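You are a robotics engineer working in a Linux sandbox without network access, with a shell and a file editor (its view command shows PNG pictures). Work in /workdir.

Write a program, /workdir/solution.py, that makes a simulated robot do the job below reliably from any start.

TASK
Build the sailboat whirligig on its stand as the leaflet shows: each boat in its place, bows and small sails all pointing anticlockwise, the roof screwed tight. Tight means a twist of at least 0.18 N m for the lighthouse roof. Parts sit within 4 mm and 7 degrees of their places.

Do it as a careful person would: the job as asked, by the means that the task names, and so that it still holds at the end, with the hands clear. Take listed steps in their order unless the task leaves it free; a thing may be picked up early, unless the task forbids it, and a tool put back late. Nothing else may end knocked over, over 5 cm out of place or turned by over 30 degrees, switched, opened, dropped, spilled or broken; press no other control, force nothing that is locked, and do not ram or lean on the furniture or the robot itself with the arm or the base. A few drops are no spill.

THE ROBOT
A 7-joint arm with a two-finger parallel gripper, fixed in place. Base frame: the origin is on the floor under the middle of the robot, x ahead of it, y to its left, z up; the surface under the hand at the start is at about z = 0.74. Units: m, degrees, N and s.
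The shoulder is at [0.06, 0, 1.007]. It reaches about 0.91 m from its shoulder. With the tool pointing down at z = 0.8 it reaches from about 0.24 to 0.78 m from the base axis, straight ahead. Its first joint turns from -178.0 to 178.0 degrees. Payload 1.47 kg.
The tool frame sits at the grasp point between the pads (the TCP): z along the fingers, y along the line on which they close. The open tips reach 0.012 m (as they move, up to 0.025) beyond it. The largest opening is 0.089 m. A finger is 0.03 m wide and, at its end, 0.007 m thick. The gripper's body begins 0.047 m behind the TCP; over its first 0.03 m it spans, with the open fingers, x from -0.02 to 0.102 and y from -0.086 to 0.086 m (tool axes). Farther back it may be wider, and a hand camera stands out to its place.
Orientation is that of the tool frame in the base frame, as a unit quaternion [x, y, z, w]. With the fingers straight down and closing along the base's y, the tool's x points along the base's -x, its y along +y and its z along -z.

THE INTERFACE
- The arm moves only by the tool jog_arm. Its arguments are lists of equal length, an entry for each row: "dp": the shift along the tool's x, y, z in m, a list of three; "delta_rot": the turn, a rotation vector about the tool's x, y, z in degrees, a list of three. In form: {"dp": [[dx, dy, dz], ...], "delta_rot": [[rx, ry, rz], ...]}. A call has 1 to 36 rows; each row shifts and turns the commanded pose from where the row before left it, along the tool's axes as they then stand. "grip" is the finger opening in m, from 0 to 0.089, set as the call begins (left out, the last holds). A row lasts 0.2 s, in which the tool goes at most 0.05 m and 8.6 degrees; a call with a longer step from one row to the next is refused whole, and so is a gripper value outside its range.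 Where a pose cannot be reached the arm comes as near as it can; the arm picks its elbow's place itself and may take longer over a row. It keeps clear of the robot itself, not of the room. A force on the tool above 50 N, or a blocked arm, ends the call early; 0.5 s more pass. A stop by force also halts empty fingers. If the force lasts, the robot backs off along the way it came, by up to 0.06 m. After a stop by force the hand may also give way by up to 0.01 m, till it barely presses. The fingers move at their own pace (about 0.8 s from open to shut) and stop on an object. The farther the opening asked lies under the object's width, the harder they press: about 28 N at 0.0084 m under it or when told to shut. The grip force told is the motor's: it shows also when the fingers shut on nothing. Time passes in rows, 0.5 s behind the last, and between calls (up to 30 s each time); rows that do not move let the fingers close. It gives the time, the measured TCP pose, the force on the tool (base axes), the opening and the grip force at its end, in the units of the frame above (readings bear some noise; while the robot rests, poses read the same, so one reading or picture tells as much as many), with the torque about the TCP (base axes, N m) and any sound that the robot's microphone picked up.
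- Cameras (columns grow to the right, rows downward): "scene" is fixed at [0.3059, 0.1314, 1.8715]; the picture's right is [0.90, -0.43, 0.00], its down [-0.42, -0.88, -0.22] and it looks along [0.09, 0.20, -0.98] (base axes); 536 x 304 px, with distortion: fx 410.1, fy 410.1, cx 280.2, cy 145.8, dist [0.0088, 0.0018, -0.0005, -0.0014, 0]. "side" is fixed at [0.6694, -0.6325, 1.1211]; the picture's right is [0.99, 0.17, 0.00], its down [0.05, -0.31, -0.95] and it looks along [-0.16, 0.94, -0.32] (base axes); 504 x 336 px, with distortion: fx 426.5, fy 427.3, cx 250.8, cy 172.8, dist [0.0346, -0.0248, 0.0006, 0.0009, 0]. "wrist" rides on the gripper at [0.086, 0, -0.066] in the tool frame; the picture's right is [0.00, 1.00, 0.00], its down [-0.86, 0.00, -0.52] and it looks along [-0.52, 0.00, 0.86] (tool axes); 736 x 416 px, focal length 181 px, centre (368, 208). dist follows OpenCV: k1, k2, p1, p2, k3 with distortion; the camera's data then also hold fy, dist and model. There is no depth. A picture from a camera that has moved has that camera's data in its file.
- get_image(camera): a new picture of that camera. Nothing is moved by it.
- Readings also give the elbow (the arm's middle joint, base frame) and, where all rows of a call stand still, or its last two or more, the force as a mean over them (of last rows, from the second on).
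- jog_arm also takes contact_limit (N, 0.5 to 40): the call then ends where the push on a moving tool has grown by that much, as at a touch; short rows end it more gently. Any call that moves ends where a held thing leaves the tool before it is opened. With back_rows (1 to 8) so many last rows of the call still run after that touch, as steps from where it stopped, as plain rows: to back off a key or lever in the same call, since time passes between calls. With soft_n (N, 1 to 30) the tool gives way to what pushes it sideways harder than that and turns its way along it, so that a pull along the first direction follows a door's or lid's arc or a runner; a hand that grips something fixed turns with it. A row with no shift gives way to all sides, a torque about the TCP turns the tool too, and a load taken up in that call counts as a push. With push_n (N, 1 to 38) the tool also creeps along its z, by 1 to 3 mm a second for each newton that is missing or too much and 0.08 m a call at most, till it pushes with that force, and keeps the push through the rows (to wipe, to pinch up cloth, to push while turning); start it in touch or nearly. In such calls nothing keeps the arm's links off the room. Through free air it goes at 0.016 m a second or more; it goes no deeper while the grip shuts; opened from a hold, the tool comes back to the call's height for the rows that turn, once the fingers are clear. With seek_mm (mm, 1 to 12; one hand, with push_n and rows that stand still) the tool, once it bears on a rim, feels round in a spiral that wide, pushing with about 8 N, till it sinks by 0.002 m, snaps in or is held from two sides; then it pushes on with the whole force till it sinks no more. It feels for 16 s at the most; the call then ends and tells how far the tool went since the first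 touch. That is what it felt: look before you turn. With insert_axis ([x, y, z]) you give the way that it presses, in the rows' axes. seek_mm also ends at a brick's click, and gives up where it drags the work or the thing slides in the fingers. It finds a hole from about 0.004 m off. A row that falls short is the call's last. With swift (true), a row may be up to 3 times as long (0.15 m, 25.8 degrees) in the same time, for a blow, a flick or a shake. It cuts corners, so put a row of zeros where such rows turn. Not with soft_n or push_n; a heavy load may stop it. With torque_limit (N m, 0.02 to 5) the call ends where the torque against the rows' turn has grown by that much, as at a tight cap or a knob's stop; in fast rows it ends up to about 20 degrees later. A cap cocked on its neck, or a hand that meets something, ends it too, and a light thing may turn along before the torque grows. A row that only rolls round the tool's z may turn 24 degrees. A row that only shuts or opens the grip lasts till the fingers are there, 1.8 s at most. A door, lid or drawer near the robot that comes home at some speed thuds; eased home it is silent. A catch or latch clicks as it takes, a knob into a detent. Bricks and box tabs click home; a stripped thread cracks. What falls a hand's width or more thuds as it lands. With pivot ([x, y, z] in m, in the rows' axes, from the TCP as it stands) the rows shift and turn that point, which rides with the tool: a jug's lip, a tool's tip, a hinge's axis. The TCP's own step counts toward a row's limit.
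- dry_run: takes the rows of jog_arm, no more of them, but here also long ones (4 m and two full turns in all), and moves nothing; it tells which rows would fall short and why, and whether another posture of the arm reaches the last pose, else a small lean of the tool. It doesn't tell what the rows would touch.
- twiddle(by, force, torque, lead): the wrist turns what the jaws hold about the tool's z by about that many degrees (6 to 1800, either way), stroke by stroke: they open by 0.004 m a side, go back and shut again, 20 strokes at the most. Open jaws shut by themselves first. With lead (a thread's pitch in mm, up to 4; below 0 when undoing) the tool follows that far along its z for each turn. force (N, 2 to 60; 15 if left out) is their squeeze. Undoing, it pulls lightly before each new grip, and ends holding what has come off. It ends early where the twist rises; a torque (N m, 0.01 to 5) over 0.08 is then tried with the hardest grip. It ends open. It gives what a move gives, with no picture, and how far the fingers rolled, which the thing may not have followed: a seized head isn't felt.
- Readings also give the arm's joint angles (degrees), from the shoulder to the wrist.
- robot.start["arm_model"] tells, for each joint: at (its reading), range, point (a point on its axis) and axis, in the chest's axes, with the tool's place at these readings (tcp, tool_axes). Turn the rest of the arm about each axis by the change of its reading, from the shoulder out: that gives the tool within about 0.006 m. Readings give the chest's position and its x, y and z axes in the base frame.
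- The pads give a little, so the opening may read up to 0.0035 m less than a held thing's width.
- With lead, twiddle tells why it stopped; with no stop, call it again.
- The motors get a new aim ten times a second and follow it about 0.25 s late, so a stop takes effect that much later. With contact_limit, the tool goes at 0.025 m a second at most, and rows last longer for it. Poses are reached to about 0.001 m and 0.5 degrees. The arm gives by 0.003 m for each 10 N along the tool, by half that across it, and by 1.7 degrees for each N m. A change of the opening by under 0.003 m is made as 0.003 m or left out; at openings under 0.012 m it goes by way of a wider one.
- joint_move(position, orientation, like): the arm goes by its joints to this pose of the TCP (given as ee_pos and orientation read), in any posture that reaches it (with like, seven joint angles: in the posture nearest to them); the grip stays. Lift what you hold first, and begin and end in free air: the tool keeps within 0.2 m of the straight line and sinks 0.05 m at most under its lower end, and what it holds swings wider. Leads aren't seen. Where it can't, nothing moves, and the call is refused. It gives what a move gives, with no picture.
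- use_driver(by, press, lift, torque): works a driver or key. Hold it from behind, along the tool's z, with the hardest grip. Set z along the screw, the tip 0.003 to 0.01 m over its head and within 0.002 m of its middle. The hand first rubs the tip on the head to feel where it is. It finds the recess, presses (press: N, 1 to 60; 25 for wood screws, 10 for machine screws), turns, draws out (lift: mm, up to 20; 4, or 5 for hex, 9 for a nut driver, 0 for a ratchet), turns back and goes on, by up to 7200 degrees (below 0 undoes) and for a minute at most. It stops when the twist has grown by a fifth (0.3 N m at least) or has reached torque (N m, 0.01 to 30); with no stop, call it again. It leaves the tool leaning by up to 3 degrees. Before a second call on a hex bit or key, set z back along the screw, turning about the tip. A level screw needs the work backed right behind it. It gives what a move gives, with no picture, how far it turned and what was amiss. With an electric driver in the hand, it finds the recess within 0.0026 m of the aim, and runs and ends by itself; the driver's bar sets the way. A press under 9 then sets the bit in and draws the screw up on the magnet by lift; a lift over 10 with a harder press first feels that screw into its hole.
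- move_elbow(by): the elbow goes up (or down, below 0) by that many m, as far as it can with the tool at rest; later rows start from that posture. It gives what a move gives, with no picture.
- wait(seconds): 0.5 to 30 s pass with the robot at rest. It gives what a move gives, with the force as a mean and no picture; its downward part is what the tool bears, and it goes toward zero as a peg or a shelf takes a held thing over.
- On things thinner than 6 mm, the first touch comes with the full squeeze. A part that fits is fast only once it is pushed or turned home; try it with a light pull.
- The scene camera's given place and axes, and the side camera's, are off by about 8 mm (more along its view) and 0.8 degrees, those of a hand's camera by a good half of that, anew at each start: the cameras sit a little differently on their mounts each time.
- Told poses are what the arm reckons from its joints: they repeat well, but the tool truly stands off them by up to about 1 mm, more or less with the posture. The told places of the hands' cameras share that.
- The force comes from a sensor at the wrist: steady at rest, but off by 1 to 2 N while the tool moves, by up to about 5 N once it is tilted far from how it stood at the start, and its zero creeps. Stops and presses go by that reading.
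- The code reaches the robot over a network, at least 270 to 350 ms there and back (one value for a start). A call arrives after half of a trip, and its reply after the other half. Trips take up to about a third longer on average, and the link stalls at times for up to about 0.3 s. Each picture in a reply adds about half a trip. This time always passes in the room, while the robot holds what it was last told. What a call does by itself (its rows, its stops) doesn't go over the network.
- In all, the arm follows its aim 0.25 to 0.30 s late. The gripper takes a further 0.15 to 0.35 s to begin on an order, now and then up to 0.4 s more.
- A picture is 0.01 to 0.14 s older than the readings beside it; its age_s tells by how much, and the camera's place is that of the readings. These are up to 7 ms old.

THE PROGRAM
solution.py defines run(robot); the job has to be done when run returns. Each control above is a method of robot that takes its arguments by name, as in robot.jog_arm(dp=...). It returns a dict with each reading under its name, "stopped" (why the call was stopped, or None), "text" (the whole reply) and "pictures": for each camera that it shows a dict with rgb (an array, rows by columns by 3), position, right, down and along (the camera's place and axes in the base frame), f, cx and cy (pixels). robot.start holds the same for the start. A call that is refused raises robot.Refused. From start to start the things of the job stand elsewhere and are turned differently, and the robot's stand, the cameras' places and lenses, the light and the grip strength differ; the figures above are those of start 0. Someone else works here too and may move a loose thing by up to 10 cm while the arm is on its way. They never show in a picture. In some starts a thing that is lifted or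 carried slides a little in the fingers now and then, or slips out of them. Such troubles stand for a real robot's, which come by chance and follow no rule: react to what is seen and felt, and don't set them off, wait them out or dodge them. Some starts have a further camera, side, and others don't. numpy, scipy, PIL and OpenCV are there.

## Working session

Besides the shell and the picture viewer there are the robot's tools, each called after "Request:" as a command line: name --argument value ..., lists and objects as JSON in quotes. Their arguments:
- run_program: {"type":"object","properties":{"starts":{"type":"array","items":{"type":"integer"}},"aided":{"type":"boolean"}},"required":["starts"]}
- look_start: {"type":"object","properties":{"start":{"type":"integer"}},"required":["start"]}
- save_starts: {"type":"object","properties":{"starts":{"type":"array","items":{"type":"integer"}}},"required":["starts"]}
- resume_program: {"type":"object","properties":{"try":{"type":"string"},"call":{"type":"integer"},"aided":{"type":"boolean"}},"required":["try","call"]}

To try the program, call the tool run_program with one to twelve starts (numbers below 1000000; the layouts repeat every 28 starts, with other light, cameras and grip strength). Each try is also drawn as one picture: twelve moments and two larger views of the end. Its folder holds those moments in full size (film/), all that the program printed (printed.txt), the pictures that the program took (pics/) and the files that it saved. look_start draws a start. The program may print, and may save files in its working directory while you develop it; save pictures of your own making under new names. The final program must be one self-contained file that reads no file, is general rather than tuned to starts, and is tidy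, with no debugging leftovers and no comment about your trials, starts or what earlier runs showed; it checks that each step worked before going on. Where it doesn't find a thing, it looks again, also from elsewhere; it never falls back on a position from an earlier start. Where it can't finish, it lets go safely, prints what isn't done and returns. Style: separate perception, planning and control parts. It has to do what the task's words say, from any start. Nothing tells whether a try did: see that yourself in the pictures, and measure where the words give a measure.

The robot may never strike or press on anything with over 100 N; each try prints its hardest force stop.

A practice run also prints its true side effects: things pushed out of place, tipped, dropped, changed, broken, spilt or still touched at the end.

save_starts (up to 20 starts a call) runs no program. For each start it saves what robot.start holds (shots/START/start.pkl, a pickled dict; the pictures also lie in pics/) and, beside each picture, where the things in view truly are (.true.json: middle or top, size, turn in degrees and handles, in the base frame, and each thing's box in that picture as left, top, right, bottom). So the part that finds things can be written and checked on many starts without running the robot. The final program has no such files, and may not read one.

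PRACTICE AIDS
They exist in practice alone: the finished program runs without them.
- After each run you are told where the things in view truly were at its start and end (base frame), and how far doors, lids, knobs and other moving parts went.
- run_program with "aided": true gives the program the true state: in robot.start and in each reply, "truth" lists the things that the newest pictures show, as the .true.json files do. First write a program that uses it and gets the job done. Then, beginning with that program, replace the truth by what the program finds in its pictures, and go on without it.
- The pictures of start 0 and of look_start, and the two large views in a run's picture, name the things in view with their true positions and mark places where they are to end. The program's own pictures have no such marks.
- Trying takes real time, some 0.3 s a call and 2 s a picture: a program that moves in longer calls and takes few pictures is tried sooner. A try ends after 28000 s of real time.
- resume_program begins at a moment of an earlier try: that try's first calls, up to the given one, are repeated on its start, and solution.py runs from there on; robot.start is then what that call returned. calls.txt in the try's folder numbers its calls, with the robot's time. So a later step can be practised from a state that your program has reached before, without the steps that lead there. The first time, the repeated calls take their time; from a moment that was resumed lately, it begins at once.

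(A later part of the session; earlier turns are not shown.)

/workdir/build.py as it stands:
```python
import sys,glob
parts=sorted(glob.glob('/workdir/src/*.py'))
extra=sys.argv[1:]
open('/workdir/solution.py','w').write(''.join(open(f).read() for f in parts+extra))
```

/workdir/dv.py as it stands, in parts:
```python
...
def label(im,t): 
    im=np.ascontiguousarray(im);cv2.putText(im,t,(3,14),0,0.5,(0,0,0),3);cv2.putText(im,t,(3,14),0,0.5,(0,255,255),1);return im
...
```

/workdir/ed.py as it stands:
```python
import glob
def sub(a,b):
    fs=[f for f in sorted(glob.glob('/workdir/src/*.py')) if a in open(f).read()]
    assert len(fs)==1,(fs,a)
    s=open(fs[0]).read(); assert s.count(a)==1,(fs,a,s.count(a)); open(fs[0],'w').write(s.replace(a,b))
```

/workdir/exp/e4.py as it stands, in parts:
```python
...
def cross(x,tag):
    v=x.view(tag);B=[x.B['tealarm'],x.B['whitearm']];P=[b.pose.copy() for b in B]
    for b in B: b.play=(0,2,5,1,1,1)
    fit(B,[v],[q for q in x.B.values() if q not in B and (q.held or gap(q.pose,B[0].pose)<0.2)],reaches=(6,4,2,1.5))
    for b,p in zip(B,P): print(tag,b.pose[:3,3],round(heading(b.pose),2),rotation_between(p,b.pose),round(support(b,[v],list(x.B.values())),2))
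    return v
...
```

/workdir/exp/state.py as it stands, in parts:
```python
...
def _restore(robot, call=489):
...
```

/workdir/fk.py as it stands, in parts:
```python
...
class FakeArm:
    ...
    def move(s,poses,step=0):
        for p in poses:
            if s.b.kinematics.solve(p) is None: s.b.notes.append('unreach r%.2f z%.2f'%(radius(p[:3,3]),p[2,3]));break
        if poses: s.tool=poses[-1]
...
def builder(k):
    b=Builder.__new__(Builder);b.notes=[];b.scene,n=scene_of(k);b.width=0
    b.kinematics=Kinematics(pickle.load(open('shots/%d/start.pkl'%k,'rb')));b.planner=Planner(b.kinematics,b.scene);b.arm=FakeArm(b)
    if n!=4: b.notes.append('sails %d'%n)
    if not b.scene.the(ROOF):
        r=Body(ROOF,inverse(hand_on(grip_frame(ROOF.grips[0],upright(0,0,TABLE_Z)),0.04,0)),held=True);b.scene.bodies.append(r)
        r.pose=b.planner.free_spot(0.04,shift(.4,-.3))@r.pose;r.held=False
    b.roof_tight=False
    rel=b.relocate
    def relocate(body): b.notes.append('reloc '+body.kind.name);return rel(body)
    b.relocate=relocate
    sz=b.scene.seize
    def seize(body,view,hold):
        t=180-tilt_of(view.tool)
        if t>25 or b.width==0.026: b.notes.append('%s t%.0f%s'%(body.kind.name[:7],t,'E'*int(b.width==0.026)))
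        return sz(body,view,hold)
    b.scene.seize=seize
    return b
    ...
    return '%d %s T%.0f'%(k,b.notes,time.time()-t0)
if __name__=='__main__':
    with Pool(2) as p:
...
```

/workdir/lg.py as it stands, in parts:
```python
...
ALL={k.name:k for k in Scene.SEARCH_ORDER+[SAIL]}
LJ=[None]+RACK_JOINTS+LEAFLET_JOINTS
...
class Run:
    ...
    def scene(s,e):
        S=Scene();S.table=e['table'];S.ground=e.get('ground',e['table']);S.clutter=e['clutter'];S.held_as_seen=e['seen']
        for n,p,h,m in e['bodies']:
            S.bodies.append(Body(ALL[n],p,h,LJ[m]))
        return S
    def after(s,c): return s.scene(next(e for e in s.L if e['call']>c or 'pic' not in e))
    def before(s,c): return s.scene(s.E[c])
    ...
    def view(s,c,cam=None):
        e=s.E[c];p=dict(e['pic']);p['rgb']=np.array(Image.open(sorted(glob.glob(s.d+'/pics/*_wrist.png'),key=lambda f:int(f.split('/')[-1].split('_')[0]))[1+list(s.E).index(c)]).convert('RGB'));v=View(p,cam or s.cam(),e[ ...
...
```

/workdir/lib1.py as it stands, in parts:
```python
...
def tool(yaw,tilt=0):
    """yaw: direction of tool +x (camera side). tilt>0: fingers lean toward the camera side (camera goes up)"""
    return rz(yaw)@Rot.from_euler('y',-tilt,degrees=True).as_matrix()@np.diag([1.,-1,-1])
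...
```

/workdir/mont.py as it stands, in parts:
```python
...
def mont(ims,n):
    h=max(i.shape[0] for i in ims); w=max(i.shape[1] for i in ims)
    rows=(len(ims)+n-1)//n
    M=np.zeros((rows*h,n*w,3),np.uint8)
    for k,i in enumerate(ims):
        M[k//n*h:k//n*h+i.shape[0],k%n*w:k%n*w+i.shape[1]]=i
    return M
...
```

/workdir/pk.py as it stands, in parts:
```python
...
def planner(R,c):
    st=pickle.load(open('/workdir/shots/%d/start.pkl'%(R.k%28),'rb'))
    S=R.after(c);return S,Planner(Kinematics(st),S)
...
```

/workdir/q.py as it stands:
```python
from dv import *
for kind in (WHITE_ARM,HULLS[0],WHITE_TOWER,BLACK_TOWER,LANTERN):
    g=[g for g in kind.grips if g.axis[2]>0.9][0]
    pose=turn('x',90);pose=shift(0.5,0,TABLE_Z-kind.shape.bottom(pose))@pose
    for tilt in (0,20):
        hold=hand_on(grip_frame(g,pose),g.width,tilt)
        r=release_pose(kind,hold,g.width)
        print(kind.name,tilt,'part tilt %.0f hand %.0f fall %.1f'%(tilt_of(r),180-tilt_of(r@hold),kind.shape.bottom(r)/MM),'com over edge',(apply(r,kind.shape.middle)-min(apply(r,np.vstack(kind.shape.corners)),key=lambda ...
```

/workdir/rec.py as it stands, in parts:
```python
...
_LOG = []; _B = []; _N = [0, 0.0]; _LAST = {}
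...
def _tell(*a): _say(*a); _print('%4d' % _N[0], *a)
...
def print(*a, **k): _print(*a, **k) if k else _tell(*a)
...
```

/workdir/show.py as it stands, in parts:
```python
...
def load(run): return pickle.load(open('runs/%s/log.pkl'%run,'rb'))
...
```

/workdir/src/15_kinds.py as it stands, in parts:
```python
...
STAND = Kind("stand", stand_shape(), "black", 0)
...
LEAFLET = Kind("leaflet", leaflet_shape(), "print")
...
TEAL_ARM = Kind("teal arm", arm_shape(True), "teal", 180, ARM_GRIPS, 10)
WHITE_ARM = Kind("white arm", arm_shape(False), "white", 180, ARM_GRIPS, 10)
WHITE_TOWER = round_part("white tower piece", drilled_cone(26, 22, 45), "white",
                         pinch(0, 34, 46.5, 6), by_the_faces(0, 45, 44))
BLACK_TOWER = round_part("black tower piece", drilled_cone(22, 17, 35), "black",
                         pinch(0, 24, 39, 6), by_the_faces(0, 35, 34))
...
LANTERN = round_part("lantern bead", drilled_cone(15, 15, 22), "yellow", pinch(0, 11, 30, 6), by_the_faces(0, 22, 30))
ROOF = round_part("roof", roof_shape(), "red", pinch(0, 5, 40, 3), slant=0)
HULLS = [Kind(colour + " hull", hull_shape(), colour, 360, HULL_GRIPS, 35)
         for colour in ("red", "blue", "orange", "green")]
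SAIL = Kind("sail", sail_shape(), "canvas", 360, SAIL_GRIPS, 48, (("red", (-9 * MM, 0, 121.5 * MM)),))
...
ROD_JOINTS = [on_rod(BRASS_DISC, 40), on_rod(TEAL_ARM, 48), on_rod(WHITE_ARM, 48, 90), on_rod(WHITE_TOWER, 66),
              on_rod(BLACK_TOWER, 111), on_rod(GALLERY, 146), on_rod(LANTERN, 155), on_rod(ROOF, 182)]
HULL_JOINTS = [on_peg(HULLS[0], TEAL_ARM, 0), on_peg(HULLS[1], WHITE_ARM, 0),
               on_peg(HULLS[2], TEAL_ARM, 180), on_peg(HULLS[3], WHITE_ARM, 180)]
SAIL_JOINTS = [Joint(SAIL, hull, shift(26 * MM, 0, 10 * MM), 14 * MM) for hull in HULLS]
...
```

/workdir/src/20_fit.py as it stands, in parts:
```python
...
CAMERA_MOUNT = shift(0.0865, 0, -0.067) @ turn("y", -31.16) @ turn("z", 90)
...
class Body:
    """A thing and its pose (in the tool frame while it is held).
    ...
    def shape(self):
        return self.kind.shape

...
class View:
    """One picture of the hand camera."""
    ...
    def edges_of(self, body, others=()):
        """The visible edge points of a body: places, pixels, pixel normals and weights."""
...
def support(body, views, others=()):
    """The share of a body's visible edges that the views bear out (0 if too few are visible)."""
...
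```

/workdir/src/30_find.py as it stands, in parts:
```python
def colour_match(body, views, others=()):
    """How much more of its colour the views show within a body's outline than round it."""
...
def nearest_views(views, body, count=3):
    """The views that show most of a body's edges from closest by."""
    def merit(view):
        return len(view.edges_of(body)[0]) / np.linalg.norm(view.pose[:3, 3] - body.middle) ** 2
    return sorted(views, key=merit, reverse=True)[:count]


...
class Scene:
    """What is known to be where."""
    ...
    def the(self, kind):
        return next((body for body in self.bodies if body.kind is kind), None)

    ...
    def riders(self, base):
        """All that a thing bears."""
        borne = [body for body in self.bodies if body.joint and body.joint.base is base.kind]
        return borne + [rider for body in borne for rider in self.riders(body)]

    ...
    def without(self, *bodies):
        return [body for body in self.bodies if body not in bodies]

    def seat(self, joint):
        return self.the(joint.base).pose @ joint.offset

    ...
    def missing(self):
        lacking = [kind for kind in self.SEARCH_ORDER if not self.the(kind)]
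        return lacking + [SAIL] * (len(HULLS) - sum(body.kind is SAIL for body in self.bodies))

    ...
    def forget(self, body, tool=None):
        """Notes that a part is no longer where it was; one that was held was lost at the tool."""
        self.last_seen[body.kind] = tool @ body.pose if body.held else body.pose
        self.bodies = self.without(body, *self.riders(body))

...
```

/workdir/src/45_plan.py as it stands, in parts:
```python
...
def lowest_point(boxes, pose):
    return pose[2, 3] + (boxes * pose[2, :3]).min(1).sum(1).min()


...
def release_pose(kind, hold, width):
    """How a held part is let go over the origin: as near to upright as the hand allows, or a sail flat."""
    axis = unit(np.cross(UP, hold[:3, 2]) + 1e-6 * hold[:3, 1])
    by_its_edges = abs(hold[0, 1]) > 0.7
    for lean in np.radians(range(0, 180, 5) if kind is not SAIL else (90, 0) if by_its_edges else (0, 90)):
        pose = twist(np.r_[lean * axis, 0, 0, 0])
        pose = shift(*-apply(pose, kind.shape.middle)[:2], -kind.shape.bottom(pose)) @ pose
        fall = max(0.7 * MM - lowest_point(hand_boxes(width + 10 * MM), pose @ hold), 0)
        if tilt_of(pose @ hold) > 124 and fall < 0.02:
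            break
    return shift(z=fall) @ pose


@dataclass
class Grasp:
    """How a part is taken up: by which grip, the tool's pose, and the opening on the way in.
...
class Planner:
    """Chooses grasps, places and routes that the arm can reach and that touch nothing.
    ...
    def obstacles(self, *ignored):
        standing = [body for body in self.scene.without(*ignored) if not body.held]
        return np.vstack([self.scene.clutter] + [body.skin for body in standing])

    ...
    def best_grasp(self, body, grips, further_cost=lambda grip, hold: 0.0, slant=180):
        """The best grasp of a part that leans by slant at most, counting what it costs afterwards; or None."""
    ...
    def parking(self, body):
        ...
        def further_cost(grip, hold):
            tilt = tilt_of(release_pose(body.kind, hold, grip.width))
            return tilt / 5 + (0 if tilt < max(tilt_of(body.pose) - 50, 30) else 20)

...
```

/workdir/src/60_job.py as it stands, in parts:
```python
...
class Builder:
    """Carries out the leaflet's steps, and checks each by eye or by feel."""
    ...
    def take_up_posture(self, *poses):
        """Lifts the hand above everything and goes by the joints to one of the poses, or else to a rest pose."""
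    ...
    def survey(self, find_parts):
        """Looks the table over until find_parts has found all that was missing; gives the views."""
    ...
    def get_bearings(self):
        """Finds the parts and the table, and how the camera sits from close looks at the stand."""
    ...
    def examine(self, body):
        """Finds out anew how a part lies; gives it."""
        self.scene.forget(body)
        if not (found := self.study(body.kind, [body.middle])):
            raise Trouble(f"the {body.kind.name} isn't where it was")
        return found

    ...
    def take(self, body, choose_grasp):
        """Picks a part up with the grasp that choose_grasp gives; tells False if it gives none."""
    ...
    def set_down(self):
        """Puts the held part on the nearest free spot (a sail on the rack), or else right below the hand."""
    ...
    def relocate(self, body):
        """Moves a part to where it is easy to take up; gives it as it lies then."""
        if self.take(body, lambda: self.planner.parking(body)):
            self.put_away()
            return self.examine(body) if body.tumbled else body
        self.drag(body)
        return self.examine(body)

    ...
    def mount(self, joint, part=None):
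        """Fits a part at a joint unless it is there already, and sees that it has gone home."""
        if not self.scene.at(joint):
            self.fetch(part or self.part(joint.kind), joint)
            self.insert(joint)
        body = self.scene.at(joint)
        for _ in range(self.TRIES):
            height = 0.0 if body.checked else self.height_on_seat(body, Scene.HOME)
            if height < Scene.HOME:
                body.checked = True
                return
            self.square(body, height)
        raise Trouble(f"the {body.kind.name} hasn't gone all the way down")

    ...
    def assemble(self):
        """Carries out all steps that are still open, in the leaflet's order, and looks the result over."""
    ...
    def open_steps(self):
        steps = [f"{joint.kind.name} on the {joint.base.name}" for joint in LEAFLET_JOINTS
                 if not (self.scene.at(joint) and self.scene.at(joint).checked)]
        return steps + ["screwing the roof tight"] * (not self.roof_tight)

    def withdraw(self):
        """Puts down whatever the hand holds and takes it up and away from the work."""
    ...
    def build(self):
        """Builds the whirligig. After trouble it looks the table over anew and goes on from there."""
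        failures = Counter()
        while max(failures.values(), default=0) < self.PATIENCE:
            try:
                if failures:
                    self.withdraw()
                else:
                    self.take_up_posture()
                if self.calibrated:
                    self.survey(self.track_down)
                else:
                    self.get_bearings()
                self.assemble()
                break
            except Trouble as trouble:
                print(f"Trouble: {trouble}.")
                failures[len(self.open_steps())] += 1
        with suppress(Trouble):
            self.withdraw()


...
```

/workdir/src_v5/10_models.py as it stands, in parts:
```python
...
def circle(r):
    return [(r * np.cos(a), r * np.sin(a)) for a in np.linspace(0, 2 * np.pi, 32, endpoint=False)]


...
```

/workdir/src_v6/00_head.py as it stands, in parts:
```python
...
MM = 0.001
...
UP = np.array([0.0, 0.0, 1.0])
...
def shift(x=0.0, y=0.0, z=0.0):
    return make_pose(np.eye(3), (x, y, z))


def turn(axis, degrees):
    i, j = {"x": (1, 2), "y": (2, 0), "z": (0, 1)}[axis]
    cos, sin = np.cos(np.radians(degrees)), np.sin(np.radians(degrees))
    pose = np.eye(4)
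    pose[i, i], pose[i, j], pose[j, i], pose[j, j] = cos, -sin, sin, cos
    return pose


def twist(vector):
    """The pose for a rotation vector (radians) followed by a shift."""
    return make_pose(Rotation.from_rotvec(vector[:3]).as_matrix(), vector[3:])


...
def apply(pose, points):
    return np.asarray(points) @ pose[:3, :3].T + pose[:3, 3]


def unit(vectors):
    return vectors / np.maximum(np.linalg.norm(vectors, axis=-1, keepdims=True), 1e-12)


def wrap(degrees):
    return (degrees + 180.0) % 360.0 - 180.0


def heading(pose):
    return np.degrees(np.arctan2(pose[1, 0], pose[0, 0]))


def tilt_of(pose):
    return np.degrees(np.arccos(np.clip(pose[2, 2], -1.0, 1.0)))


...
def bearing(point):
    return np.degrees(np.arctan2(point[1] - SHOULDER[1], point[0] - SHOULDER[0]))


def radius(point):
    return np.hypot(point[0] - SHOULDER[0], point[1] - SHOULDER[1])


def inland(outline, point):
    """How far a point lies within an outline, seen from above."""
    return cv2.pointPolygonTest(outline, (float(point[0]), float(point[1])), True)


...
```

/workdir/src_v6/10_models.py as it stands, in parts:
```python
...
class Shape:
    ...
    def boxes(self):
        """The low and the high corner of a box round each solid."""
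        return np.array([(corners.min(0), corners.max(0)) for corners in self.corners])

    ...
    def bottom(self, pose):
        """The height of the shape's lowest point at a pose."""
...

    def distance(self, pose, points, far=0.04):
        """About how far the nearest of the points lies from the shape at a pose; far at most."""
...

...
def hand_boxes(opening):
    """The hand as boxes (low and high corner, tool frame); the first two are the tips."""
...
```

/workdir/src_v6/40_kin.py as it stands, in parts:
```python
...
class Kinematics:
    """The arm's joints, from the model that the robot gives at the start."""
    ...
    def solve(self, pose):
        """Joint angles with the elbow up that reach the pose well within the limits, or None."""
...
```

```bash
cd /workdir; export OMP_NUM_THREADS=1 OPENBLAS_NUM_THREADS=1; cat > p2.py <<'E'
from ed import sub
sub('''    """How a held part is let go over the origin: as near to upright as the hand allows, or a sail flat."""
    axis = unit(np.cross(UP, hold[:3, 2]) + 1e-6 * hold[:3, 1])
    by_its_edges = abs(hold[0, 1]) > 0.7
    for lean in np.radians(range(0, 180, 5) if kind is not SAIL else (90, 0) if by_its_edges else (0, 90)):
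        pose = twist(np.r_[lean * axis, 0, 0, 0])
        pose = shift(*-apply(pose, kind.shape.middle)[:2], -kind.shape.bottom(pose)) @ pose
        fall = max(0.7 * MM - lowest_point(hand_boxes(width + 10 * MM), pose @ hold), 0)
        if tilt_of(pose @ hold) > 124 and fall < 0.02:
            break
''','''    """How a held part is let go over the origin: as near to upright as the hand allows, or a sail flat.

    A part with a finger beneath it has to stand on its edge, or it would roll off that finger.
    """
    axis = np.cross(UP, hold[:3, 2]) + 1e-6 * hold[:3, 1]
    axis = unit(axis * (abs(axis) == abs(axis).max()) if kind.symmetry else axis)
    by_its_edges, finger_beneath = abs(hold[:3, 1])[::2] > 0.7
    for lean in np.radians(range(0, 180, 5) if kind is not SAIL else (90, 0) if by_its_edges else (0, 90)):
        pose = twist(np.r_[lean * axis, 0, 0, 0])
        pose = shift(*-apply(pose, kind.shape.middle)[:2], -kind.shape.bottom(pose)) @ pose
        fall = max(0.7 * MM - lowest_point(hand_boxes(width + 10 * MM), pose @ hold), 0)
        if tilt_of(pose @ hold) > 124 and fall < (MM if finger_beneath else 0.02):
            break
''')
sub("max(tilt_of(body.pose) - 50, 30)","max(tilt_of(body.pose) - 42, 30)")
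sub('''                print(f"Trouble: {trouble}.")
                failures[len(self.open_steps())] += 1
''','''                print(f"Trouble: {trouble}.")
                failures[len(self.open_steps())] += 1
                self.planner.dither = min(failures[len(self.open_steps())] - 1, 3)
''')
sub('''            if height < Scene.HOME:
                body.checked = True
                return
''','''            if height < Scene.HOME:
                body.checked = True
                return
''')
E
python3 p2.py; python3 q.py; python3 mkstate.py 042_start1003 92; cat > exp/e21.py <<'E'

def _run(robot):
    b = _restore(robot); b.withdraw(); b.survey(b.track_down)
    _tell([(k.kind.name, round(tilt_of(k.pose))) for k in b.scene.bodies if k.tumbled], b.scene.missing())
    b.mount(ROD_JOINTS[2]); b.withdraw()
E
python3 build.py rec.py exp/state.py exp/e21.py
```

```text
white arm 0 part tilt 40 hand 50 fall 0.0 com over edge [14.5     0.1186 21.6388]
white arm 20 part tilt 40 hand 53 fall 0.0 com over edge [14.5     0.1186 21.6388]
red hull 0 part tilt 35 hand 55 fall 0.5 com over edge [32.25    7.8618 20.1542]
red hull 20 part tilt 40 hand 53 fall 0.0 com over edge [32.25    6.0753 20.7627]
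white tower piece 0 part tilt 35 hand 55 fall 0.0 com over edge [ 0.      8.3925 33.3439]
white tower piece 20 part tilt 35 hand 55 fall 0.0 com over edge [ 0.7133  8.5852 33.2872]
black tower piece 0 part tilt 35 hand 55 fall 0.0 com over edge [ 0.      7.9838 26.9538]
black tower piece 20 part tilt 35 hand 55 fall 0.0 com over edge [ 0.9054  8.0936 26.9058]
lantern bead 0 part tilt 40 hand 50 fall 0.0 com over edge [ 0.      4.42   18.0683]
lantern bead 20 part tilt 40 hand 50 fall 0.0 com over edge [ 0.2683  4.5595 18.0316]
```

Request:
resume_program --try "041_start1003" --call 209 --aided true

```text
start 1003: the program ran to its end; ended at 816 s after 51 calls; force stops 0; side effects: none; picture: runs/043_start1003/film.png
truly, at the start (base frame, m): whirligig stand middle [0.511, 0.471, 0.834], turned -149.0 degrees; brass bearing disc middle [0.303, 0.532, 0.744], turned -81.0 degrees; teal cross arm middle [0.229, 0.404, 0.756], turned 111.0 degrees; white cross arm middle [0.107, 0.62, 0.756], turned -130.0 degrees; red boat hull middle [0.371, 0.17, 0.752], turned -85.0 degrees; wooden sail middle [-0.052, 0.596, 0.81], turned -40.0 degrees; blue boat hull middle [0.491, 0.093, 0.752], turned 32.0 degrees; wooden sail middle [-0.006, 0.649, 0.81], turned -40.0 degrees; orange boat hull middle [0.633, 0.137, 0.752], turned 140.0 degrees; wooden sail middle [0.039, 0.702, 0.81], turned -40.0 degrees; green boat hull middle [0.565, 0.279, 0.752], turned -147.0 degrees; wooden sail middle [0.085, 0.756, 0.81], turned -40.0 degrees; white tower piece middle [0.659, 0.365, 0.762], turned 39.0 degrees; black tower piece middle [0.483, 0.208, 0.757], turned -82.0 degrees; gallery disc middle [0.582, 0.036, 0.744], turned -173.0 degrees; lantern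 bead middle [0.507, -0.035, 0.751], turned -56.0 degrees
truly, at the end (base frame, m): whirligig stand middle [0.511, 0.471, 0.834], turned -149.0 degrees; brass bearing disc middle [0.512, 0.471, 0.784], turned -99.0 degrees; teal cross arm middle [0.511, 0.471, 0.804], turned 6.0 degrees; white cross arm middle [0.086, 0.588, 0.754], turned -145.0 degrees; red boat hull middle [0.371, 0.17, 0.752], turned -85.0 degrees; wooden sail middle [-0.049, 0.598, 0.81], turned -39.0 degrees; blue boat hull middle [0.491, 0.093, 0.752], turned 32.0 degrees; wooden sail middle [-0.005, 0.651, 0.81], turned -38.0 degrees; orange boat hull middle [0.633, 0.137, 0.752], turned 140.0 degrees; wooden sail middle [0.04, 0.705, 0.81], turned -39.0 degrees; green boat hull middle [0.565, 0.279, 0.752], turned -147.0 degrees; wooden sail middle [0.08, 0.755, 0.81], turned -39.0 degrees; white tower piece middle [0.659, 0.365, 0.762], turned 39.0 degrees; black tower piece middle [0.483, 0.208, 0.757], turned -82.0 degrees; gallery disc middle [0.582, 0.036, 0.744], turned -173.0 degrees; lantern bead middle [0.507, -0.035, 0.751], turned -56.0 degrees
 134 [] []
le(f"the jaws didn't shut well on the {body.kind.name}")
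<run_path>.Trouble: the jaws didn't shut well on the white arm
```

```bash
cd /workdir; export OMP_NUM_THREADS=1 OPENBLAS_NUM_THREADS=1; grep -v "mounted sail" runs/043_start1003/trace.txt | cut -c1-200 | head -30; cat > q.py <<'E'
from lg import *
R=Run('043_start1003')
cs=list(R.E)[-4:]
ims=[]
for c in cs:
    v=R.view(c);S=R.after(c) if c!=cs[-1] else R.before(c)
    print(c,[ (t['centre'],t['tilt'],t['yaw']) for t in R.E[c]['truth'] if 'white cross' in t['name']])
    b=S.the(WHITE_ARM);print(b.middle,tilt_of(b.pose),support(b,[v],S.bodies),colour_match(b,[v],S.bodies))
    im=np.ascontiguousarray(v.rgb[:,:,::-1]).copy()
    for p in v.edges_of(b,S.bodies)[1]: cv2.circle(im,tuple(np.round(p).astype(int)),1,(255,0,255),-1)
    ims.append(label(im,str(c)))
cv2.imwrite('v/a.png',mont(ims,2))
E
python3 q.py
```

```text
  93  663.8   . wait None [ 87  27   2 104  -1  50  53] 0.0358 [0.0729, 0.5632, 0.833]
  97  673.1   . joint_move None [ 87 -10   2 101   0  89   0] 0.0358 [0.0606, 0.4198, 1.1295]
 117  721.4   . move_elbow None [ 25  23 -23  79  12  55  -6] 0.088 [0.7346, 0.0832, 1.0807]
 120  727.5   . move_elbow None [  4  24 -31  80  16  55  -9] 0.088 [0.7025, -0.2219, 1.0799]
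 123  733.6   . move_elbow None [-24  24 -28  79  14  56  -8] 0.088 [0.5404, -0.4807, 1.0801]
 133  782.7   . move_elbow None [  16   22   17  103   -7   57 -128] 0.088 [0.5369, 0.2876, 0.8875]
 134  782.7 made out green hull lead [0.566 0.278 0.752] 0.91 ('', array([0.565, 0.279, 0.752]), 0) true ([0.565, 0.279, 0.752], 0)
 134  782.7 [] []
 137  804.7  sight white arm True [-5.7 -0.6  0. ] [0.  0.  0.1] 0.39 0.63
 140  810.3  sight white arm True [ 0.7 -0.3  0. ] [ 0.  0. -0.] 0.40 0.67
 142  813.0  seize white arm True off [0.2 0.2 0. ] [-0.2 -0.   0.2] bias [ 1.1 -0.1  0.8] [-0.1  3.1 -0. ] w 0.0179 tilt 0 [ 77  36  12 102 -10  43  58]
 143  815.4 Traceback (most recent call last):
  File "solution.py", line 2414, in run
    try: _run(_Robot(robot))
         ~~~~^^^^^^^^^^^^^^^
  File "solution.py", line 2433, in _run
    b.mount(ROD_JOINTS[2]); b.withdraw()
    ~~~~~~~^^^^^^^^^^^^^^^
  File "solution.py", line 2230, in mount
    self.fetch(part or self.part(joint.kind), joint)
    ~~~~~~~~~~^^^^^^^^^^^^^^^^^^^^^^^^^^^^^^^^^^^^^^
  File "solution.py", line 2136, in fetch
    if self.take(body, lambda: self.planner.fitting(body, joint)):
       ~~~~~~~~~^^^^^^^^^^^^^^^^^^^^^^^^^^^^^^^^^^^^^^^^^^^^^^^^^
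  File "solution.py", line 2067, in take
    raise Trouble(f"the jaws didn't shut well on the {body.kind.name}")
<run_path>.Trouble: the jaws didn't shut well on the white arm

 143  815.4 END cpu 39 real 89
134 [([0.088, 0.585, 0.754], 90, -144.0)]
[0.0913 0.5788 0.7565] 1.4787793334710982e-06 0.0 0.0
137 [([0.088, 0.585, 0.754], 90, -144.0)]
[0.0856 0.5782 0.7565] 1.9090959104164224e-06 0.39442210099007646 0.6262065892516966
140 [([0.088, 0.585, 0.754], 90, -144.0)]
[0.0862 0.5779 0.7565] 1.9090959104164224e-06 0.39595696564739313 0.670938075559969
142 [([0.086, 0.588, 0.754], 90, -145.0)]
[0.0862 0.5779 0.7565] 1.9090959104164224e-06 0.12014565602410895 0.7273890395907265
```

View /workdir/v/a.png

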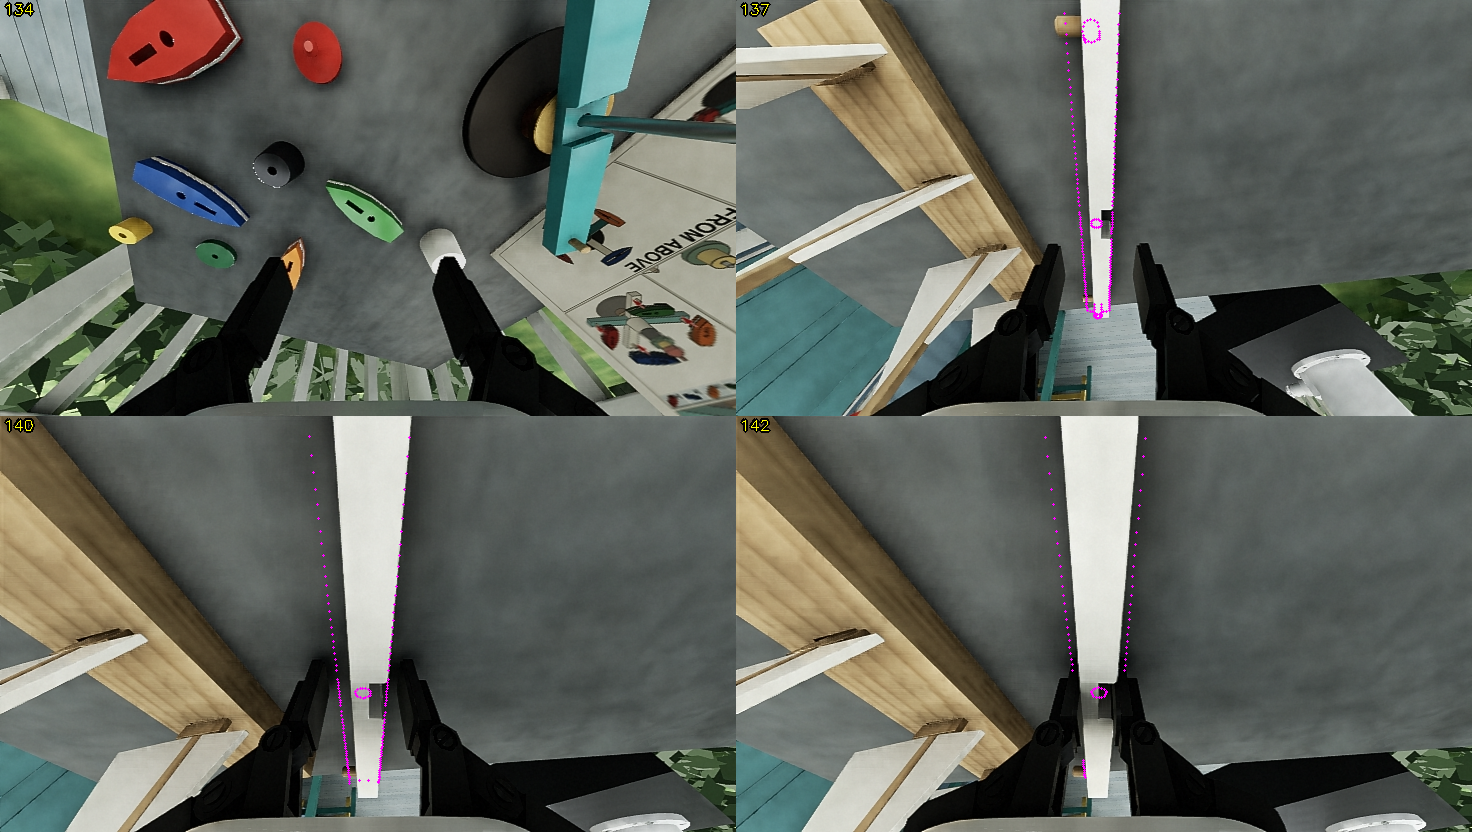

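```bash
cd /workdir; cat > exp/e21.py <<'E'

def _run(robot):
    b = _restore(robot); b.scene.forget(b.scene.the(WHITE_ARM)); b.withdraw()
    b.assemble = lambda: b.mount(ROD_JOINTS[2]); b.build()
E
python3 build.py rec.py exp/state.py exp/e21.py
```

```text
(no output)
```

Request:
resume_program --try "041_start1003" --call 209 --aided true

```text
start 1003: the program ran to its end; ended at 1152 s after 169 calls; force stops 0; side effects: none; picture: runs/044_start1003/film.png
truly, at the start (base frame, m): whirligig stand middle [0.511, 0.471, 0.834], turned -149.0 degrees; brass bearing disc middle [0.303, 0.532, 0.744], turned -81.0 degrees; teal cross arm middle [0.229, 0.404, 0.756], turned 111.0 degrees; white cross arm middle [0.107, 0.62, 0.756], turned -130.0 degrees; red boat hull middle [0.371, 0.17, 0.752], turned -85.0 degrees; wooden sail middle [-0.052, 0.596, 0.81], turned -40.0 degrees; blue boat hull middle [0.491, 0.093, 0.752], turned 32.0 degrees; wooden sail middle [-0.006, 0.649, 0.81], turned -40.0 degrees; orange boat hull middle [0.633, 0.137, 0.752], turned 140.0 degrees; wooden sail middle [0.039, 0.702, 0.81], turned -40.0 degrees; green boat hull middle [0.565, 0.279, 0.752], turned -147.0 degrees; wooden sail middle [0.085, 0.756, 0.81], turned -40.0 degrees; white tower piece middle [0.659, 0.365, 0.762], turned 39.0 degrees; black tower piece middle [0.483, 0.208, 0.757], turned -82.0 degrees; gallery disc middle [0.582, 0.036, 0.744], turned -173.0 degrees; lantern bead middle [0.507, -0.035, 0.751], turned -56.0 degrees
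truly, at the end (base frame, m): whirligig stand middle [0.511, 0.471, 0.834], turned -149.0 degrees; brass bearing disc middle [0.512, 0.471, 0.784], turned -99.0 degrees; teal cross arm middle [0.511, 0.472, 0.804], turned 6.0 degrees; white cross arm middle [0.512, 0.471, 0.804], turned -83.0 degrees; red boat hull middle [0.371, 0.17, 0.752], turned -85.0 degrees; wooden sail middle [-0.049, 0.598, 0.81], turned -39.0 degrees; blue boat hull middle [0.491, 0.093, 0.752], turned 32.0 degrees; wooden sail middle [-0.005, 0.651, 0.81], turned -38.0 degrees; orange boat hull middle [0.633, 0.137, 0.752], turned 140.0 degrees; wooden sail middle [0.04, 0.705, 0.81], turned -39.0 degrees; green boat hull middle [0.565, 0.279, 0.752], turned -147.0 degrees; wooden sail middle [0.08, 0.755, 0.81], turned -39.0 degrees; white tower piece middle [0.659, 0.365, 0.762], turned 39.0 degrees; black tower piece middle [0.483, 0.208, 0.757], turned -82.0 degrees; gallery disc middle [0.582, 0.036, 0.744], turned -173.0 degrees; lantern bead middle [0.507, -0.035, 0.751], turned -56.0 degrees
 196 STOP jog_arm stopped in row 7: the held thing left the tool; the commanded pose is now the measured one
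 196 Trouble: stopped in row 7: the held thing left the tool; the commanded pose is now the measured one.
```

```bash
cd /workdir; grep -v "mounted sail\|move_elbow" runs/044_start1003/trace.txt | cut -c1-200 | head -40
```

```text
  93  663.8   . wait None [ 87  27   2 104  -1  50  53] 0.0358 [0.0727, 0.5633, 0.8328]
  97  673.1   . joint_move None [ 87 -10   3 101   0  89   0] 0.0358 [0.0601, 0.4201, 1.1301]
  99  675.1   . joint_move None [ 87 -10   3 101   0  89   0] 0.0358 [0.06, 0.4201, 1.13]
 136  783.5 made out green hull lead [0.566 0.279 0.752] 0.90 ('', array([0.565, 0.279, 0.752]), 0) true ([0.565, 0.279, 0.752], 0)
 147  823.2 made out white arm lead [0.093 0.58  0.756] 0.78 ('', array([0.088, 0.584, 0.754]), 90) true ([0.088, 0.585, 0.754], 90)
 157  862.9 made out white arm lead [0.088 0.584 0.754] 0.78 ('', array([0.088, 0.584, 0.754]), 90) true ([0.088, 0.585, 0.754], 90)
 161  884.6  sight white arm True [0.  0.1 0. ] [ 0. -0. -0.] 0.90 0.86
 164  889.8  sight white arm True [-0.2 -0.2  0. ] [-0.  0. -0.] 0.88 0.84
 166  892.1  seize white arm True off [ 0.  -0.3 -0.7] [0.3 0.3 0. ] bias [ 0.4 -0.1 -0.2] [-0.3 -0.2 -0. ] w 0.0179 tilt 1 [85 37  0 96  0 47 49]
 169  902.6   . joint_move None [ 58  42   3  43  47 109  -9] 0.0179 [0.1852, 0.593, 1.1304]
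 172  912.0  let go [ 0.8 -0.1 -0.1] F [-1.1, -1.0, 0.1]
 175  916.4 set down
 177  926.1   . joint_move None [ 78  26  -1  55   0  99 133] 0.0285 [0.1812, 0.5659, 1.1305]
 187  947.6 made out white arm lead [0.163 0.59  0.762] 0.86 ('', array([0.179, 0.588, 0.756]), 0) true ([0.178, 0.588, 0.756], 0)
 190  965.6  sight white arm True [-0.1  0.   0. ] [0. 0. 0.] 0.93 0.91
 193  970.9  sight white arm True [-0.2 -0.2  0. ] [0. 0. 0.] 0.97 0.83
 195  973.4  seize white arm True off [ 0.3  0.1 -0.3] [-0.1 -0.2 -0.2] bias [ 0.  -0.3  0.2] [ 0.   0.5 -0. ] w 0.0282 tilt 0 [75 39  4 96 -4 45  0]
 196  975.9 STOP jog_arm stopped in row 7: the held thing left the tool; the commanded pose is now the measured one
 196  975.9   . jog_arm stopped in row 7: the held thing left the tool; the commanded pose is now the measured one [74 34  5 95 -3 52  0] 0.0163 [0.178, 0.5872, 0.8265]
 196  975.9 Trouble: stopped in row 7: the held thing left the tool; the commanded pose is now the measured one.
 197  977.7   . wait None [74 34  5 95 -3 52  0] 0.0163 [0.178, 0.5872, 0.8265]
 201  986.4   . joint_move None [ 64 -10   5 101   1  89  -1] 0.0163 [0.2036, 0.3942, 1.13]
 238 1088.7 made out white arm lead [0.162 0.589 0.756] 0.87 ('', array([0.162, 0.589, 0.756]), 0) true ([0.161, 0.59, 0.756], 0)
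 241 1108.3  sight white arm True [-0.1  0.   0. ] [ 0.  0. -0.] 0.94 0.91
 244 1113.6  sight white arm True [-0.4  0.1  0. ] [ 0.  0. -0.] 0.97 0.91
 246 1116.2  seize white arm True off [ 0.2 -0.4  0. ] [0.1 0.  0.4] bias [ 0.  -0.1 -0.1] [-0.  -0.2  0. ] w 0.0282 tilt 0 [79 39  1 96 -1 45  9]
 249 1124.0    true held white cross arm [-0.4 -0.  -0.2] 0
 249 1124.0  sight stand True [-1.7 -0.6  0. ] [0.  0.  0.1] 0.88 0.59
 249 1124.0  closely stand [-0.1 -0.2  0. ] [0. 0. 0.] 0.89
 249 1124.0  held True [ 0.  -0.1  0. ] [0. 0. 0.] free [-0.  -0.1  0. ] [ 0.2  0.1 -0. ] 0.95 [ 43  42  -2  54   1  84 -54]
 252 1136.0  down taps 1 [-3.1] F [-0.3, -1.1, -0.1]
 252 1136.0  let go [ 0.2  0.9 71.9] F [-0.3, -1.1, -0.1]
 256 1141.8  sight stand True [ 0.6  0.7 -0. ] [0.  0.  0.2] 0.81 0.62
 256 1141.8  mounted white arm -0.3 yaw 6.7
 257 1144.3   . wait None [ 49  22  -2  84   1  74 -49] 0.0384 [0.4546, 0.4338, 0.9892]
 261 1152.3   . joint_move None [ 51 -10   0 101   0  89   0] 0.0384 [0.3299, 0.3213, 1.1302]
 261 1152.3 END cpu 85 real 287
```

```bash
cd /workdir; for d in runs/0{2,3,4}*; do [ -f $d/trace.txt ] || continue; grep -q "INJECTED\|dropped \|missing \[" $d/trace.txt && tag=EXP || tag=real; grep -h "made out" $d/trace.txt | grep -v "made out sail" | sed -E "s/.*made out (.*) lead.*true (.*)/\1 \2/" | sed -E 's/\(\[.*\], ([0-9]+)\)/\1/' | uniq | sed "s/^/$tag /"; done | sed -E 's/(red|blue|orange|green) hull/hull/; s/(teal|white) arm/arm/' | sort | uniq -c | head -50; grep -c "held thing left" runs/0[34]*/printed.txt | awk -F: '{s+=$2;n++} END{print s,n}'
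```

```text
      5 EXP arm 0
      1 EXP arm 90
      3 EXP black tower piece 0
      1 EXP black tower piece 97
      6 EXP brass disc 0
      9 EXP hull 0
      1 EXP hull 180
      1 EXP hull 90
      1 EXP lantern bead 0
      1 EXP roof None
      1 EXP white tower piece 0
      1 EXP white tower piece 180
      1 EXP white tower piece 95
      9 real arm 0
      1 real arm 90
      3 real black tower piece 0
      3 real brass disc 0
      1 real brass disc 180
     15 real hull 0
      1 real roof None
      1 real white tower piece 0
64 45
```

```bash
cd /workdir; cat > exp/e22.py <<'E'

def _true_of(kind, near):
    T = [t for e in _LOG[-4:] for t in e['truth'] or () if all(w in t['name'].split() for w in kind.name.split())]
    t = min(T[::-1], key=lambda t: round(np.linalg.norm(t['centre'] - near), 1), default=None)
    return t and (t['centre'], t['tilt'])
_rp = release_pose
def _tip(b, body, up):
    """turn a body so that its direction up points upward"""
    global release_pose
    def tip_pose(kind, hold, width):
        u = up(hold); Q = twist(np.r_[unit(np.cross(u, UP) + 1e-7 * hold[:3, 1]) * np.arccos(np.clip(u @ UP, -1, 1)), 0, 0, 0])
        axis = unit(np.cross(UP, (Q @ hold)[:3, 2]) + 1e-6 * (Q @ hold)[:3, 1])
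        for lean in np.radians(range(0, 180, 2)):
            pose = twist(np.r_[lean * axis, 0, 0, 0]) @ Q
            pose = shift(*-apply(pose, kind.shape.middle)[:2], -kind.shape.bottom(pose)) @ pose
            fall = max(0.7 * MM - lowest_point(hand_boxes(width + 10 * MM), pose @ hold), 0)
            if tilt_of(pose @ hold) > (113 if tilt_of(body.pose0) < 5 else 128): break
        return shift(z=fall) @ pose
    body.pose0 = body.pose; g = body.kind.grips
    if not b.take(body, lambda: b.planner.best_grasp(body, g[:1] if tilt_of(body.pose) < 5 else [x for x in g if x.axis[2] > 0.9], lambda g, h: 0.0)): return body
    release_pose = tip_pose
    try: b.set_down()
    finally: release_pose = _rp
    return b.examine(body)
def _run(robot):
    b = Builder(robot); b.take_up_posture(); b.get_bearings(); S = b.scene
    odd = int(S.the(STAND).pose[0, 3] * 20) % 2 if False else _ODD(S)
    side = lambda h: np.array([0, 1.0, 0]); roll = lambda h: h[:3, 0] * (1, 1, 0) / np.linalg.norm(h[:2, 0]); down = lambda h: -UP
    plans = [[(HULLS[0], [side]), (BLACK_TOWER, [roll]), (HULLS[1], [side, down]), (ROOF, [roll])], [(WHITE_TOWER, [roll, down]), (LANTERN, [roll]), (TEAL_ARM, [side, down]), (BLACK_TOWER, [roll, down])]][odd]
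    for kind, ups in plans:
        try:
            body = S.the(kind)
            for up in ups: body = _tip(b, body, up)
            for n in range(5):
                _tell(kind.name, body.middle, 'tilt %.0f' % tilt_of(body.pose), _true_of(kind, body.middle))
                if tilt_of(body.pose) < 5 or n == 4: break
                body = b.relocate(body)
        except Trouble as t:
            _tell('trouble', t); b.withdraw(); b.survey(b.track_down)
    b.withdraw()
_ODD = lambda S: S.the(STAND).pose[1, 3] > 0.2
E
python3 build.py rec.py exp/e22.py
```

```text
(no output)
```

Request:
run_program --starts '[2,23]' --aided true

```text
start 2: the program ran to its end; ended at 104 s after 34 calls; force stops 0; side effects: none; picture: runs/045_start2/film.png
truly, at the start (base frame, m): whirligig stand middle [0.594, -0.017, 0.834], turned 18.0 degrees; brass bearing disc middle [0.514, -0.618, 0.744], turned 89.0 degrees; teal cross arm middle [0.52, 0.098, 0.756], turned 0.0 degrees; white cross arm middle [0.529, 0.151, 0.756], turned 0.0 degrees; red boat hull middle [0.386, -0.256, 0.752], turned 91.0 degrees; wooden sail middle [0.424, 0.272, 0.81], turned -78.0 degrees; blue boat hull middle [0.409, -0.598, 0.752], turned 49.0 degrees; wooden sail middle [0.493, 0.286, 0.81], turned -78.0 degrees; orange boat hull middle [0.449, -0.46, 0.752], turned -158.0 degrees; wooden sail middle [0.561, 0.301, 0.81], turned -78.0 degrees; green boat hull middle [0.592, -0.326, 0.752], turned 122.0 degrees; wooden sail middle [0.629, 0.316, 0.81], turned -78.0 degrees; white tower piece middle [0.609, -0.483, 0.762], turned -53.0 degrees; black tower piece middle [0.759, -0.304, 0.757], turned 56.0 degrees; gallery disc middle [0.54, -0.165, 0.744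], turned -169.0 degrees; lantern bead middle [0.318, -0.359, 0.751], turned 27.0 degrees
truly, at the end (base frame, m): whirligig stand middle [0.594, -0.017, 0.834], turned 18.0 degrees; brass bearing disc middle [0.514, -0.618, 0.744], turned 89.0 degrees; teal cross arm middle [0.52, 0.098, 0.756], turned 0.0 degrees; white cross arm middle [0.529, 0.151, 0.756], turned 0.0 degrees; red boat hull middle [0.386, -0.256, 0.752], turned 91.0 degrees; wooden sail middle [0.424, 0.272, 0.81], turned -78.0 degrees; blue boat hull middle [0.409, -0.598, 0.752], turned 49.0 degrees; wooden sail middle [0.493, 0.286, 0.81], turned -78.0 degrees; orange boat hull middle [0.449, -0.46, 0.752], turned -158.0 degrees; wooden sail middle [0.561, 0.301, 0.81], turned -78.0 degrees; green boat hull middle [0.592, -0.326, 0.752], turned 122.0 degrees; wooden sail middle [0.629, 0.316, 0.81], turned -78.0 degrees; white tower piece middle [0.609, -0.483, 0.762], turned -53.0 degrees; black tower piece middle [0.759, -0.304, 0.757], turned 56.0 degrees; gallery disc middle [0.54, -0.165, 0.744], turned -169.0 degrees; lantern bead middle [0.318, -0.359, 0.751], turned 27.0 degrees
~~~~~~~~~~~~~~~~~~~~~~~~~~~~~~~~~~~~~~~~~~~~~~~^^^^^
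TypeError: list indices must be integers or slices, not numpy.bool

start 23: the program ran to its end; ended at 118 s after 38 calls; force stops 0; side effects: none; picture: runs/045_start23/film.png
truly, at the start (base frame, m): whirligig stand middle [0.511, 0.471, 0.834], turned -149.0 degrees; brass bearing disc middle [0.303, 0.532, 0.744], turned -81.0 degrees; teal cross arm middle [0.229, 0.404, 0.756], turned 111.0 degrees; white cross arm middle [0.107, 0.62, 0.756], turned -130.0 degrees; red boat hull middle [0.371, 0.17, 0.752], turned -85.0 degrees; wooden sail middle [-0.052, 0.596, 0.81], turned -40.0 degrees; blue boat hull middle [0.491, 0.093, 0.752], turned 32.0 degrees; wooden sail middle [-0.006, 0.649, 0.81], turned -40.0 degrees; orange boat hull middle [0.633, 0.137, 0.752], turned 140.0 degrees; wooden sail middle [0.039, 0.702, 0.81], turned -40.0 degrees; green boat hull middle [0.565, 0.279, 0.752], turned -147.0 degrees; wooden sail middle [0.085, 0.756, 0.81], turned -40.0 degrees; white tower piece middle [0.659, 0.365, 0.762], turned 39.0 degrees; black tower piece middle [0.483, 0.208, 0.757], turned -82.0 degrees; gallery disc middle [0.582, 0.036, 0.744], turned -173.0 degrees; lantern bead middle [0.507, -0.035, 0.751], turned -56.0 degrees
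truly, at the end (base frame, m): whirligig stand middle [0.511, 0.471, 0.834], turned -149.0 degrees; brass bearing disc middle [0.303, 0.532, 0.744], turned -81.0 degrees; teal cross arm middle [0.229, 0.404, 0.756], turned 111.0 degrees; white cross arm middle [0.107, 0.62, 0.756], turned -130.0 degrees; red boat hull middle [0.371, 0.17, 0.752], turned -85.0 degrees; wooden sail middle [-0.052, 0.596, 0.81], turned -40.0 degrees; blue boat hull middle [0.491, 0.093, 0.752], turned 32.0 degrees; wooden sail middle [-0.006, 0.649, 0.81], turned -40.0 degrees; orange boat hull middle [0.633, 0.137, 0.752], turned 140.0 degrees; wooden sail middle [0.039, 0.702, 0.81], turned -40.0 degrees; green boat hull middle [0.565, 0.279, 0.752], turned -147.0 degrees; wooden sail middle [0.085, 0.756, 0.81], turned -40.0 degrees; white tower piece middle [0.659, 0.365, 0.762], turned 39.0 degrees; black tower piece middle [0.483, 0.208, 0.757], turned -82.0 degrees; gallery disc middle [0.582, 0.036, 0.744], turned -173.0 degrees; lantern bead middle [0.507, -0.035, 0.751], turned -56.0 degrees
~~~~~~~~~~~~~~~~~~~~~~~~~~~~~~~~~~~~~~~~~~~~~~~^^^^^
TypeError: list indices must be integers or slices, not numpy.bool
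```

```bash
cd /workdir; export OMP_NUM_THREADS=1 OPENBLAS_NUM_THREADS=1; sed -i 's/\]\]\[odd\]/]][int(odd)]/' exp/e22.py; python3 build.py rec.py exp/e22.py
cat > mkscenes.py <<'E'
from lg import *
out={}
for d in sorted(glob.glob('/workdir/runs/*')):
    if not os.path.exists(d+'/log.pkl'): continue
    try:
        L=pickle.load(open(d+'/log.pkl','rb'));k=int(d.split('start')[1].split('_')[0])%28
        e=next(e for e in L if 'reach_for' in e.get('stack',()))
    except Exception: continue
    if len(e['bodies'])==19 and 'ground' in e and e['call']<60 and all(m<5 for n,p,h,m in e['bodies']): out[k]={x:e[x] for x in('bodies','table','ground','clutter','seen')}
print(sorted(out),[len(e['bodies']) for e in out.values()]);pickle.dump(out,open('scenes.pkl','wb'))
E
python3 mkscenes.py
cat > fk3.py <<'E'
# planning rehearsal on logged scenes, with a mover and with visibility
from lg import *
import time,traceback
from multiprocessing import Pool
from fk import FakeArm
SC=pickle.load(open('scenes.pkl','rb'));BLANK=np.zeros((416,736,3),np.uint8)
class Arm3(FakeArm):
    def look(s):
        t=s.tool@CAMERA_MOUNT
        return View(dict(right=t[:3,0],down=t[:3,1],along=t[:3,2],position=t[:3,3],f=181,cx=368,cy=208,rgb=BLANK),s.camera,s.opening)
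    def move(s,poses,step=0):
        for p in poses:
            if s.b.kinematics.solve(p) is None: s.b.notes.append('unreach r%.2f z%.2f'%(radius(p[:3,3]),p[2,3]));break
        if poses: s.tool=poses[-1]
class Scene3(Scene):
    def vis(s,b,V,what):
        w=sum(v.edges_of(b,s.without(b))[3].sum() for v in V)
        if w<22: s.notes.append('%s %s %.0f'%(what,b.kind.name,w))
        return w>12
    def sight(s,b,V): return s.vis(b,V,'sight') if not s.riders(b) and b.kind is not STAND else True
    def sight_seat(s,j,V): return s.seat(j) if s.vis(s.the(j.base),V,'seat') else None
    def sight_held(s,v): return s.shows_held(v)
    def shows_held(s,v): return s.vis(s.held,[v],'held')
    def slide_held(s,d): pass
    def sight_mounted(s,b,V): return (-0.005 if b.kind is ROOF else 0) if s.vis(b,V,'mounted') else None
    def pose_in_hand(s,st,v,p): return 1,st[0]
    def review(s,V):
        for b in s.bodies:
            if b.joint in HULL_JOINTS+SAIL_JOINTS: s.vis(b,nearest_views(V,b,4),'review')
def builder(k,seed):
    b=Builder.__new__(Builder);b.notes=[];e=SC[k];S=b.scene=Scene3();S.notes=b.notes;b.width=0;b.roof_tight=False
    S.table,S.ground,S.clutter=e['table'],e['ground'],e['clutter'];S.bodies=[Body(ALL[n],p.copy(),h,LJ[m]) for n,p,h,m in e['bodies']]
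    b.kinematics=Kinematics(pickle.load(open('shots/%d/start.pkl'%k,'rb')));b.planner=Planner(b.kinematics,S);b.arm=Arm3(b)
    rng=np.random.default_rng(seed*100+k);loose=[x for x in S.bodies if x.kind.grips and not x.joint]
    for body in ([S.the(STAND)] if seed%2 else [])+[loose[i] for i in rng.choice(len(loose),3*(seed>0),replace=False)]:
        pts=b.planner.obstacles(body)
        for _ in range(50):
            p=shift(*turn('z',rng.uniform(0,360))[:3,0]*rng.uniform(0.06,0.1))@body.pose
            if body.shape.distance(p,pts)>0.015 and min(inland(S.table,q) for q in apply(p,body.shape.boxes.reshape(-1,3)))>0.01 and radius(p[:3,3])<0.78 and (body.kind is not STAND or S.the(LEAFLET).shape.distance(S.the(LEAFLET).pose,p[None,:3,3]+0.06*UP,1)>0.15):
                body.pose=p;break
    rel=b.relocate
    def relocate(body): b.notes.append('reloc '+body.kind.name);return rel(body)
    b.relocate=relocate
    def examine(body): return body
    b.examine=examine
    return b
def go(a):
    k,seed=a;t0=time.time();b=builder(k,seed);st=b.scene.the(STAND)
    try: b.assemble();b.withdraw()
    except Trouble as e: b.notes.append('TROUBLE '+repr(e))
    except Exception as e: b.notes.append('EXC '+traceback.format_exc()[-400:])
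    return '%d/%d r%.2f y%.0f %s T%.0f'%(k,seed,radius(st.pose[:3,3]),wrap(heading(st.pose)-bearing(st.pose[:3,3])),b.notes,time.time()-t0)
if __name__=='__main__':
    A=[tuple(map(int,a.split('/'))) for a in sys.argv[2:] if '/' in a] or [(k,int(s)) for s in sys.argv[2:] for k in sorted(SC)]
    with Pool(int(sys.argv[1])) as p:
        for o in p.imap(go,A): print(o,flush=True)
E
timeout 300 python3 fk3.py 2 2/0 23/0 | cut -c1-400
```

```text
[0, 1, 2, 3, 5, 6, 7, 8, 9, 10, 11, 12, 14, 15, 16, 17, 18, 19, 21, 22, 23, 24, 25, 26] [19, 19, 19, 19, 19, 19, 19, 19, 19, 19, 19, 19, 19, 19, 19, 19, 19, 19, 19, 19, 19, 19, 19, 19]
2/0 r0.53 y20 ['reloc brass disc', 'reloc roof', 'reloc black tower piece'] T18
23/0 r0.65 y-40 ['reloc green hull'] T20
```

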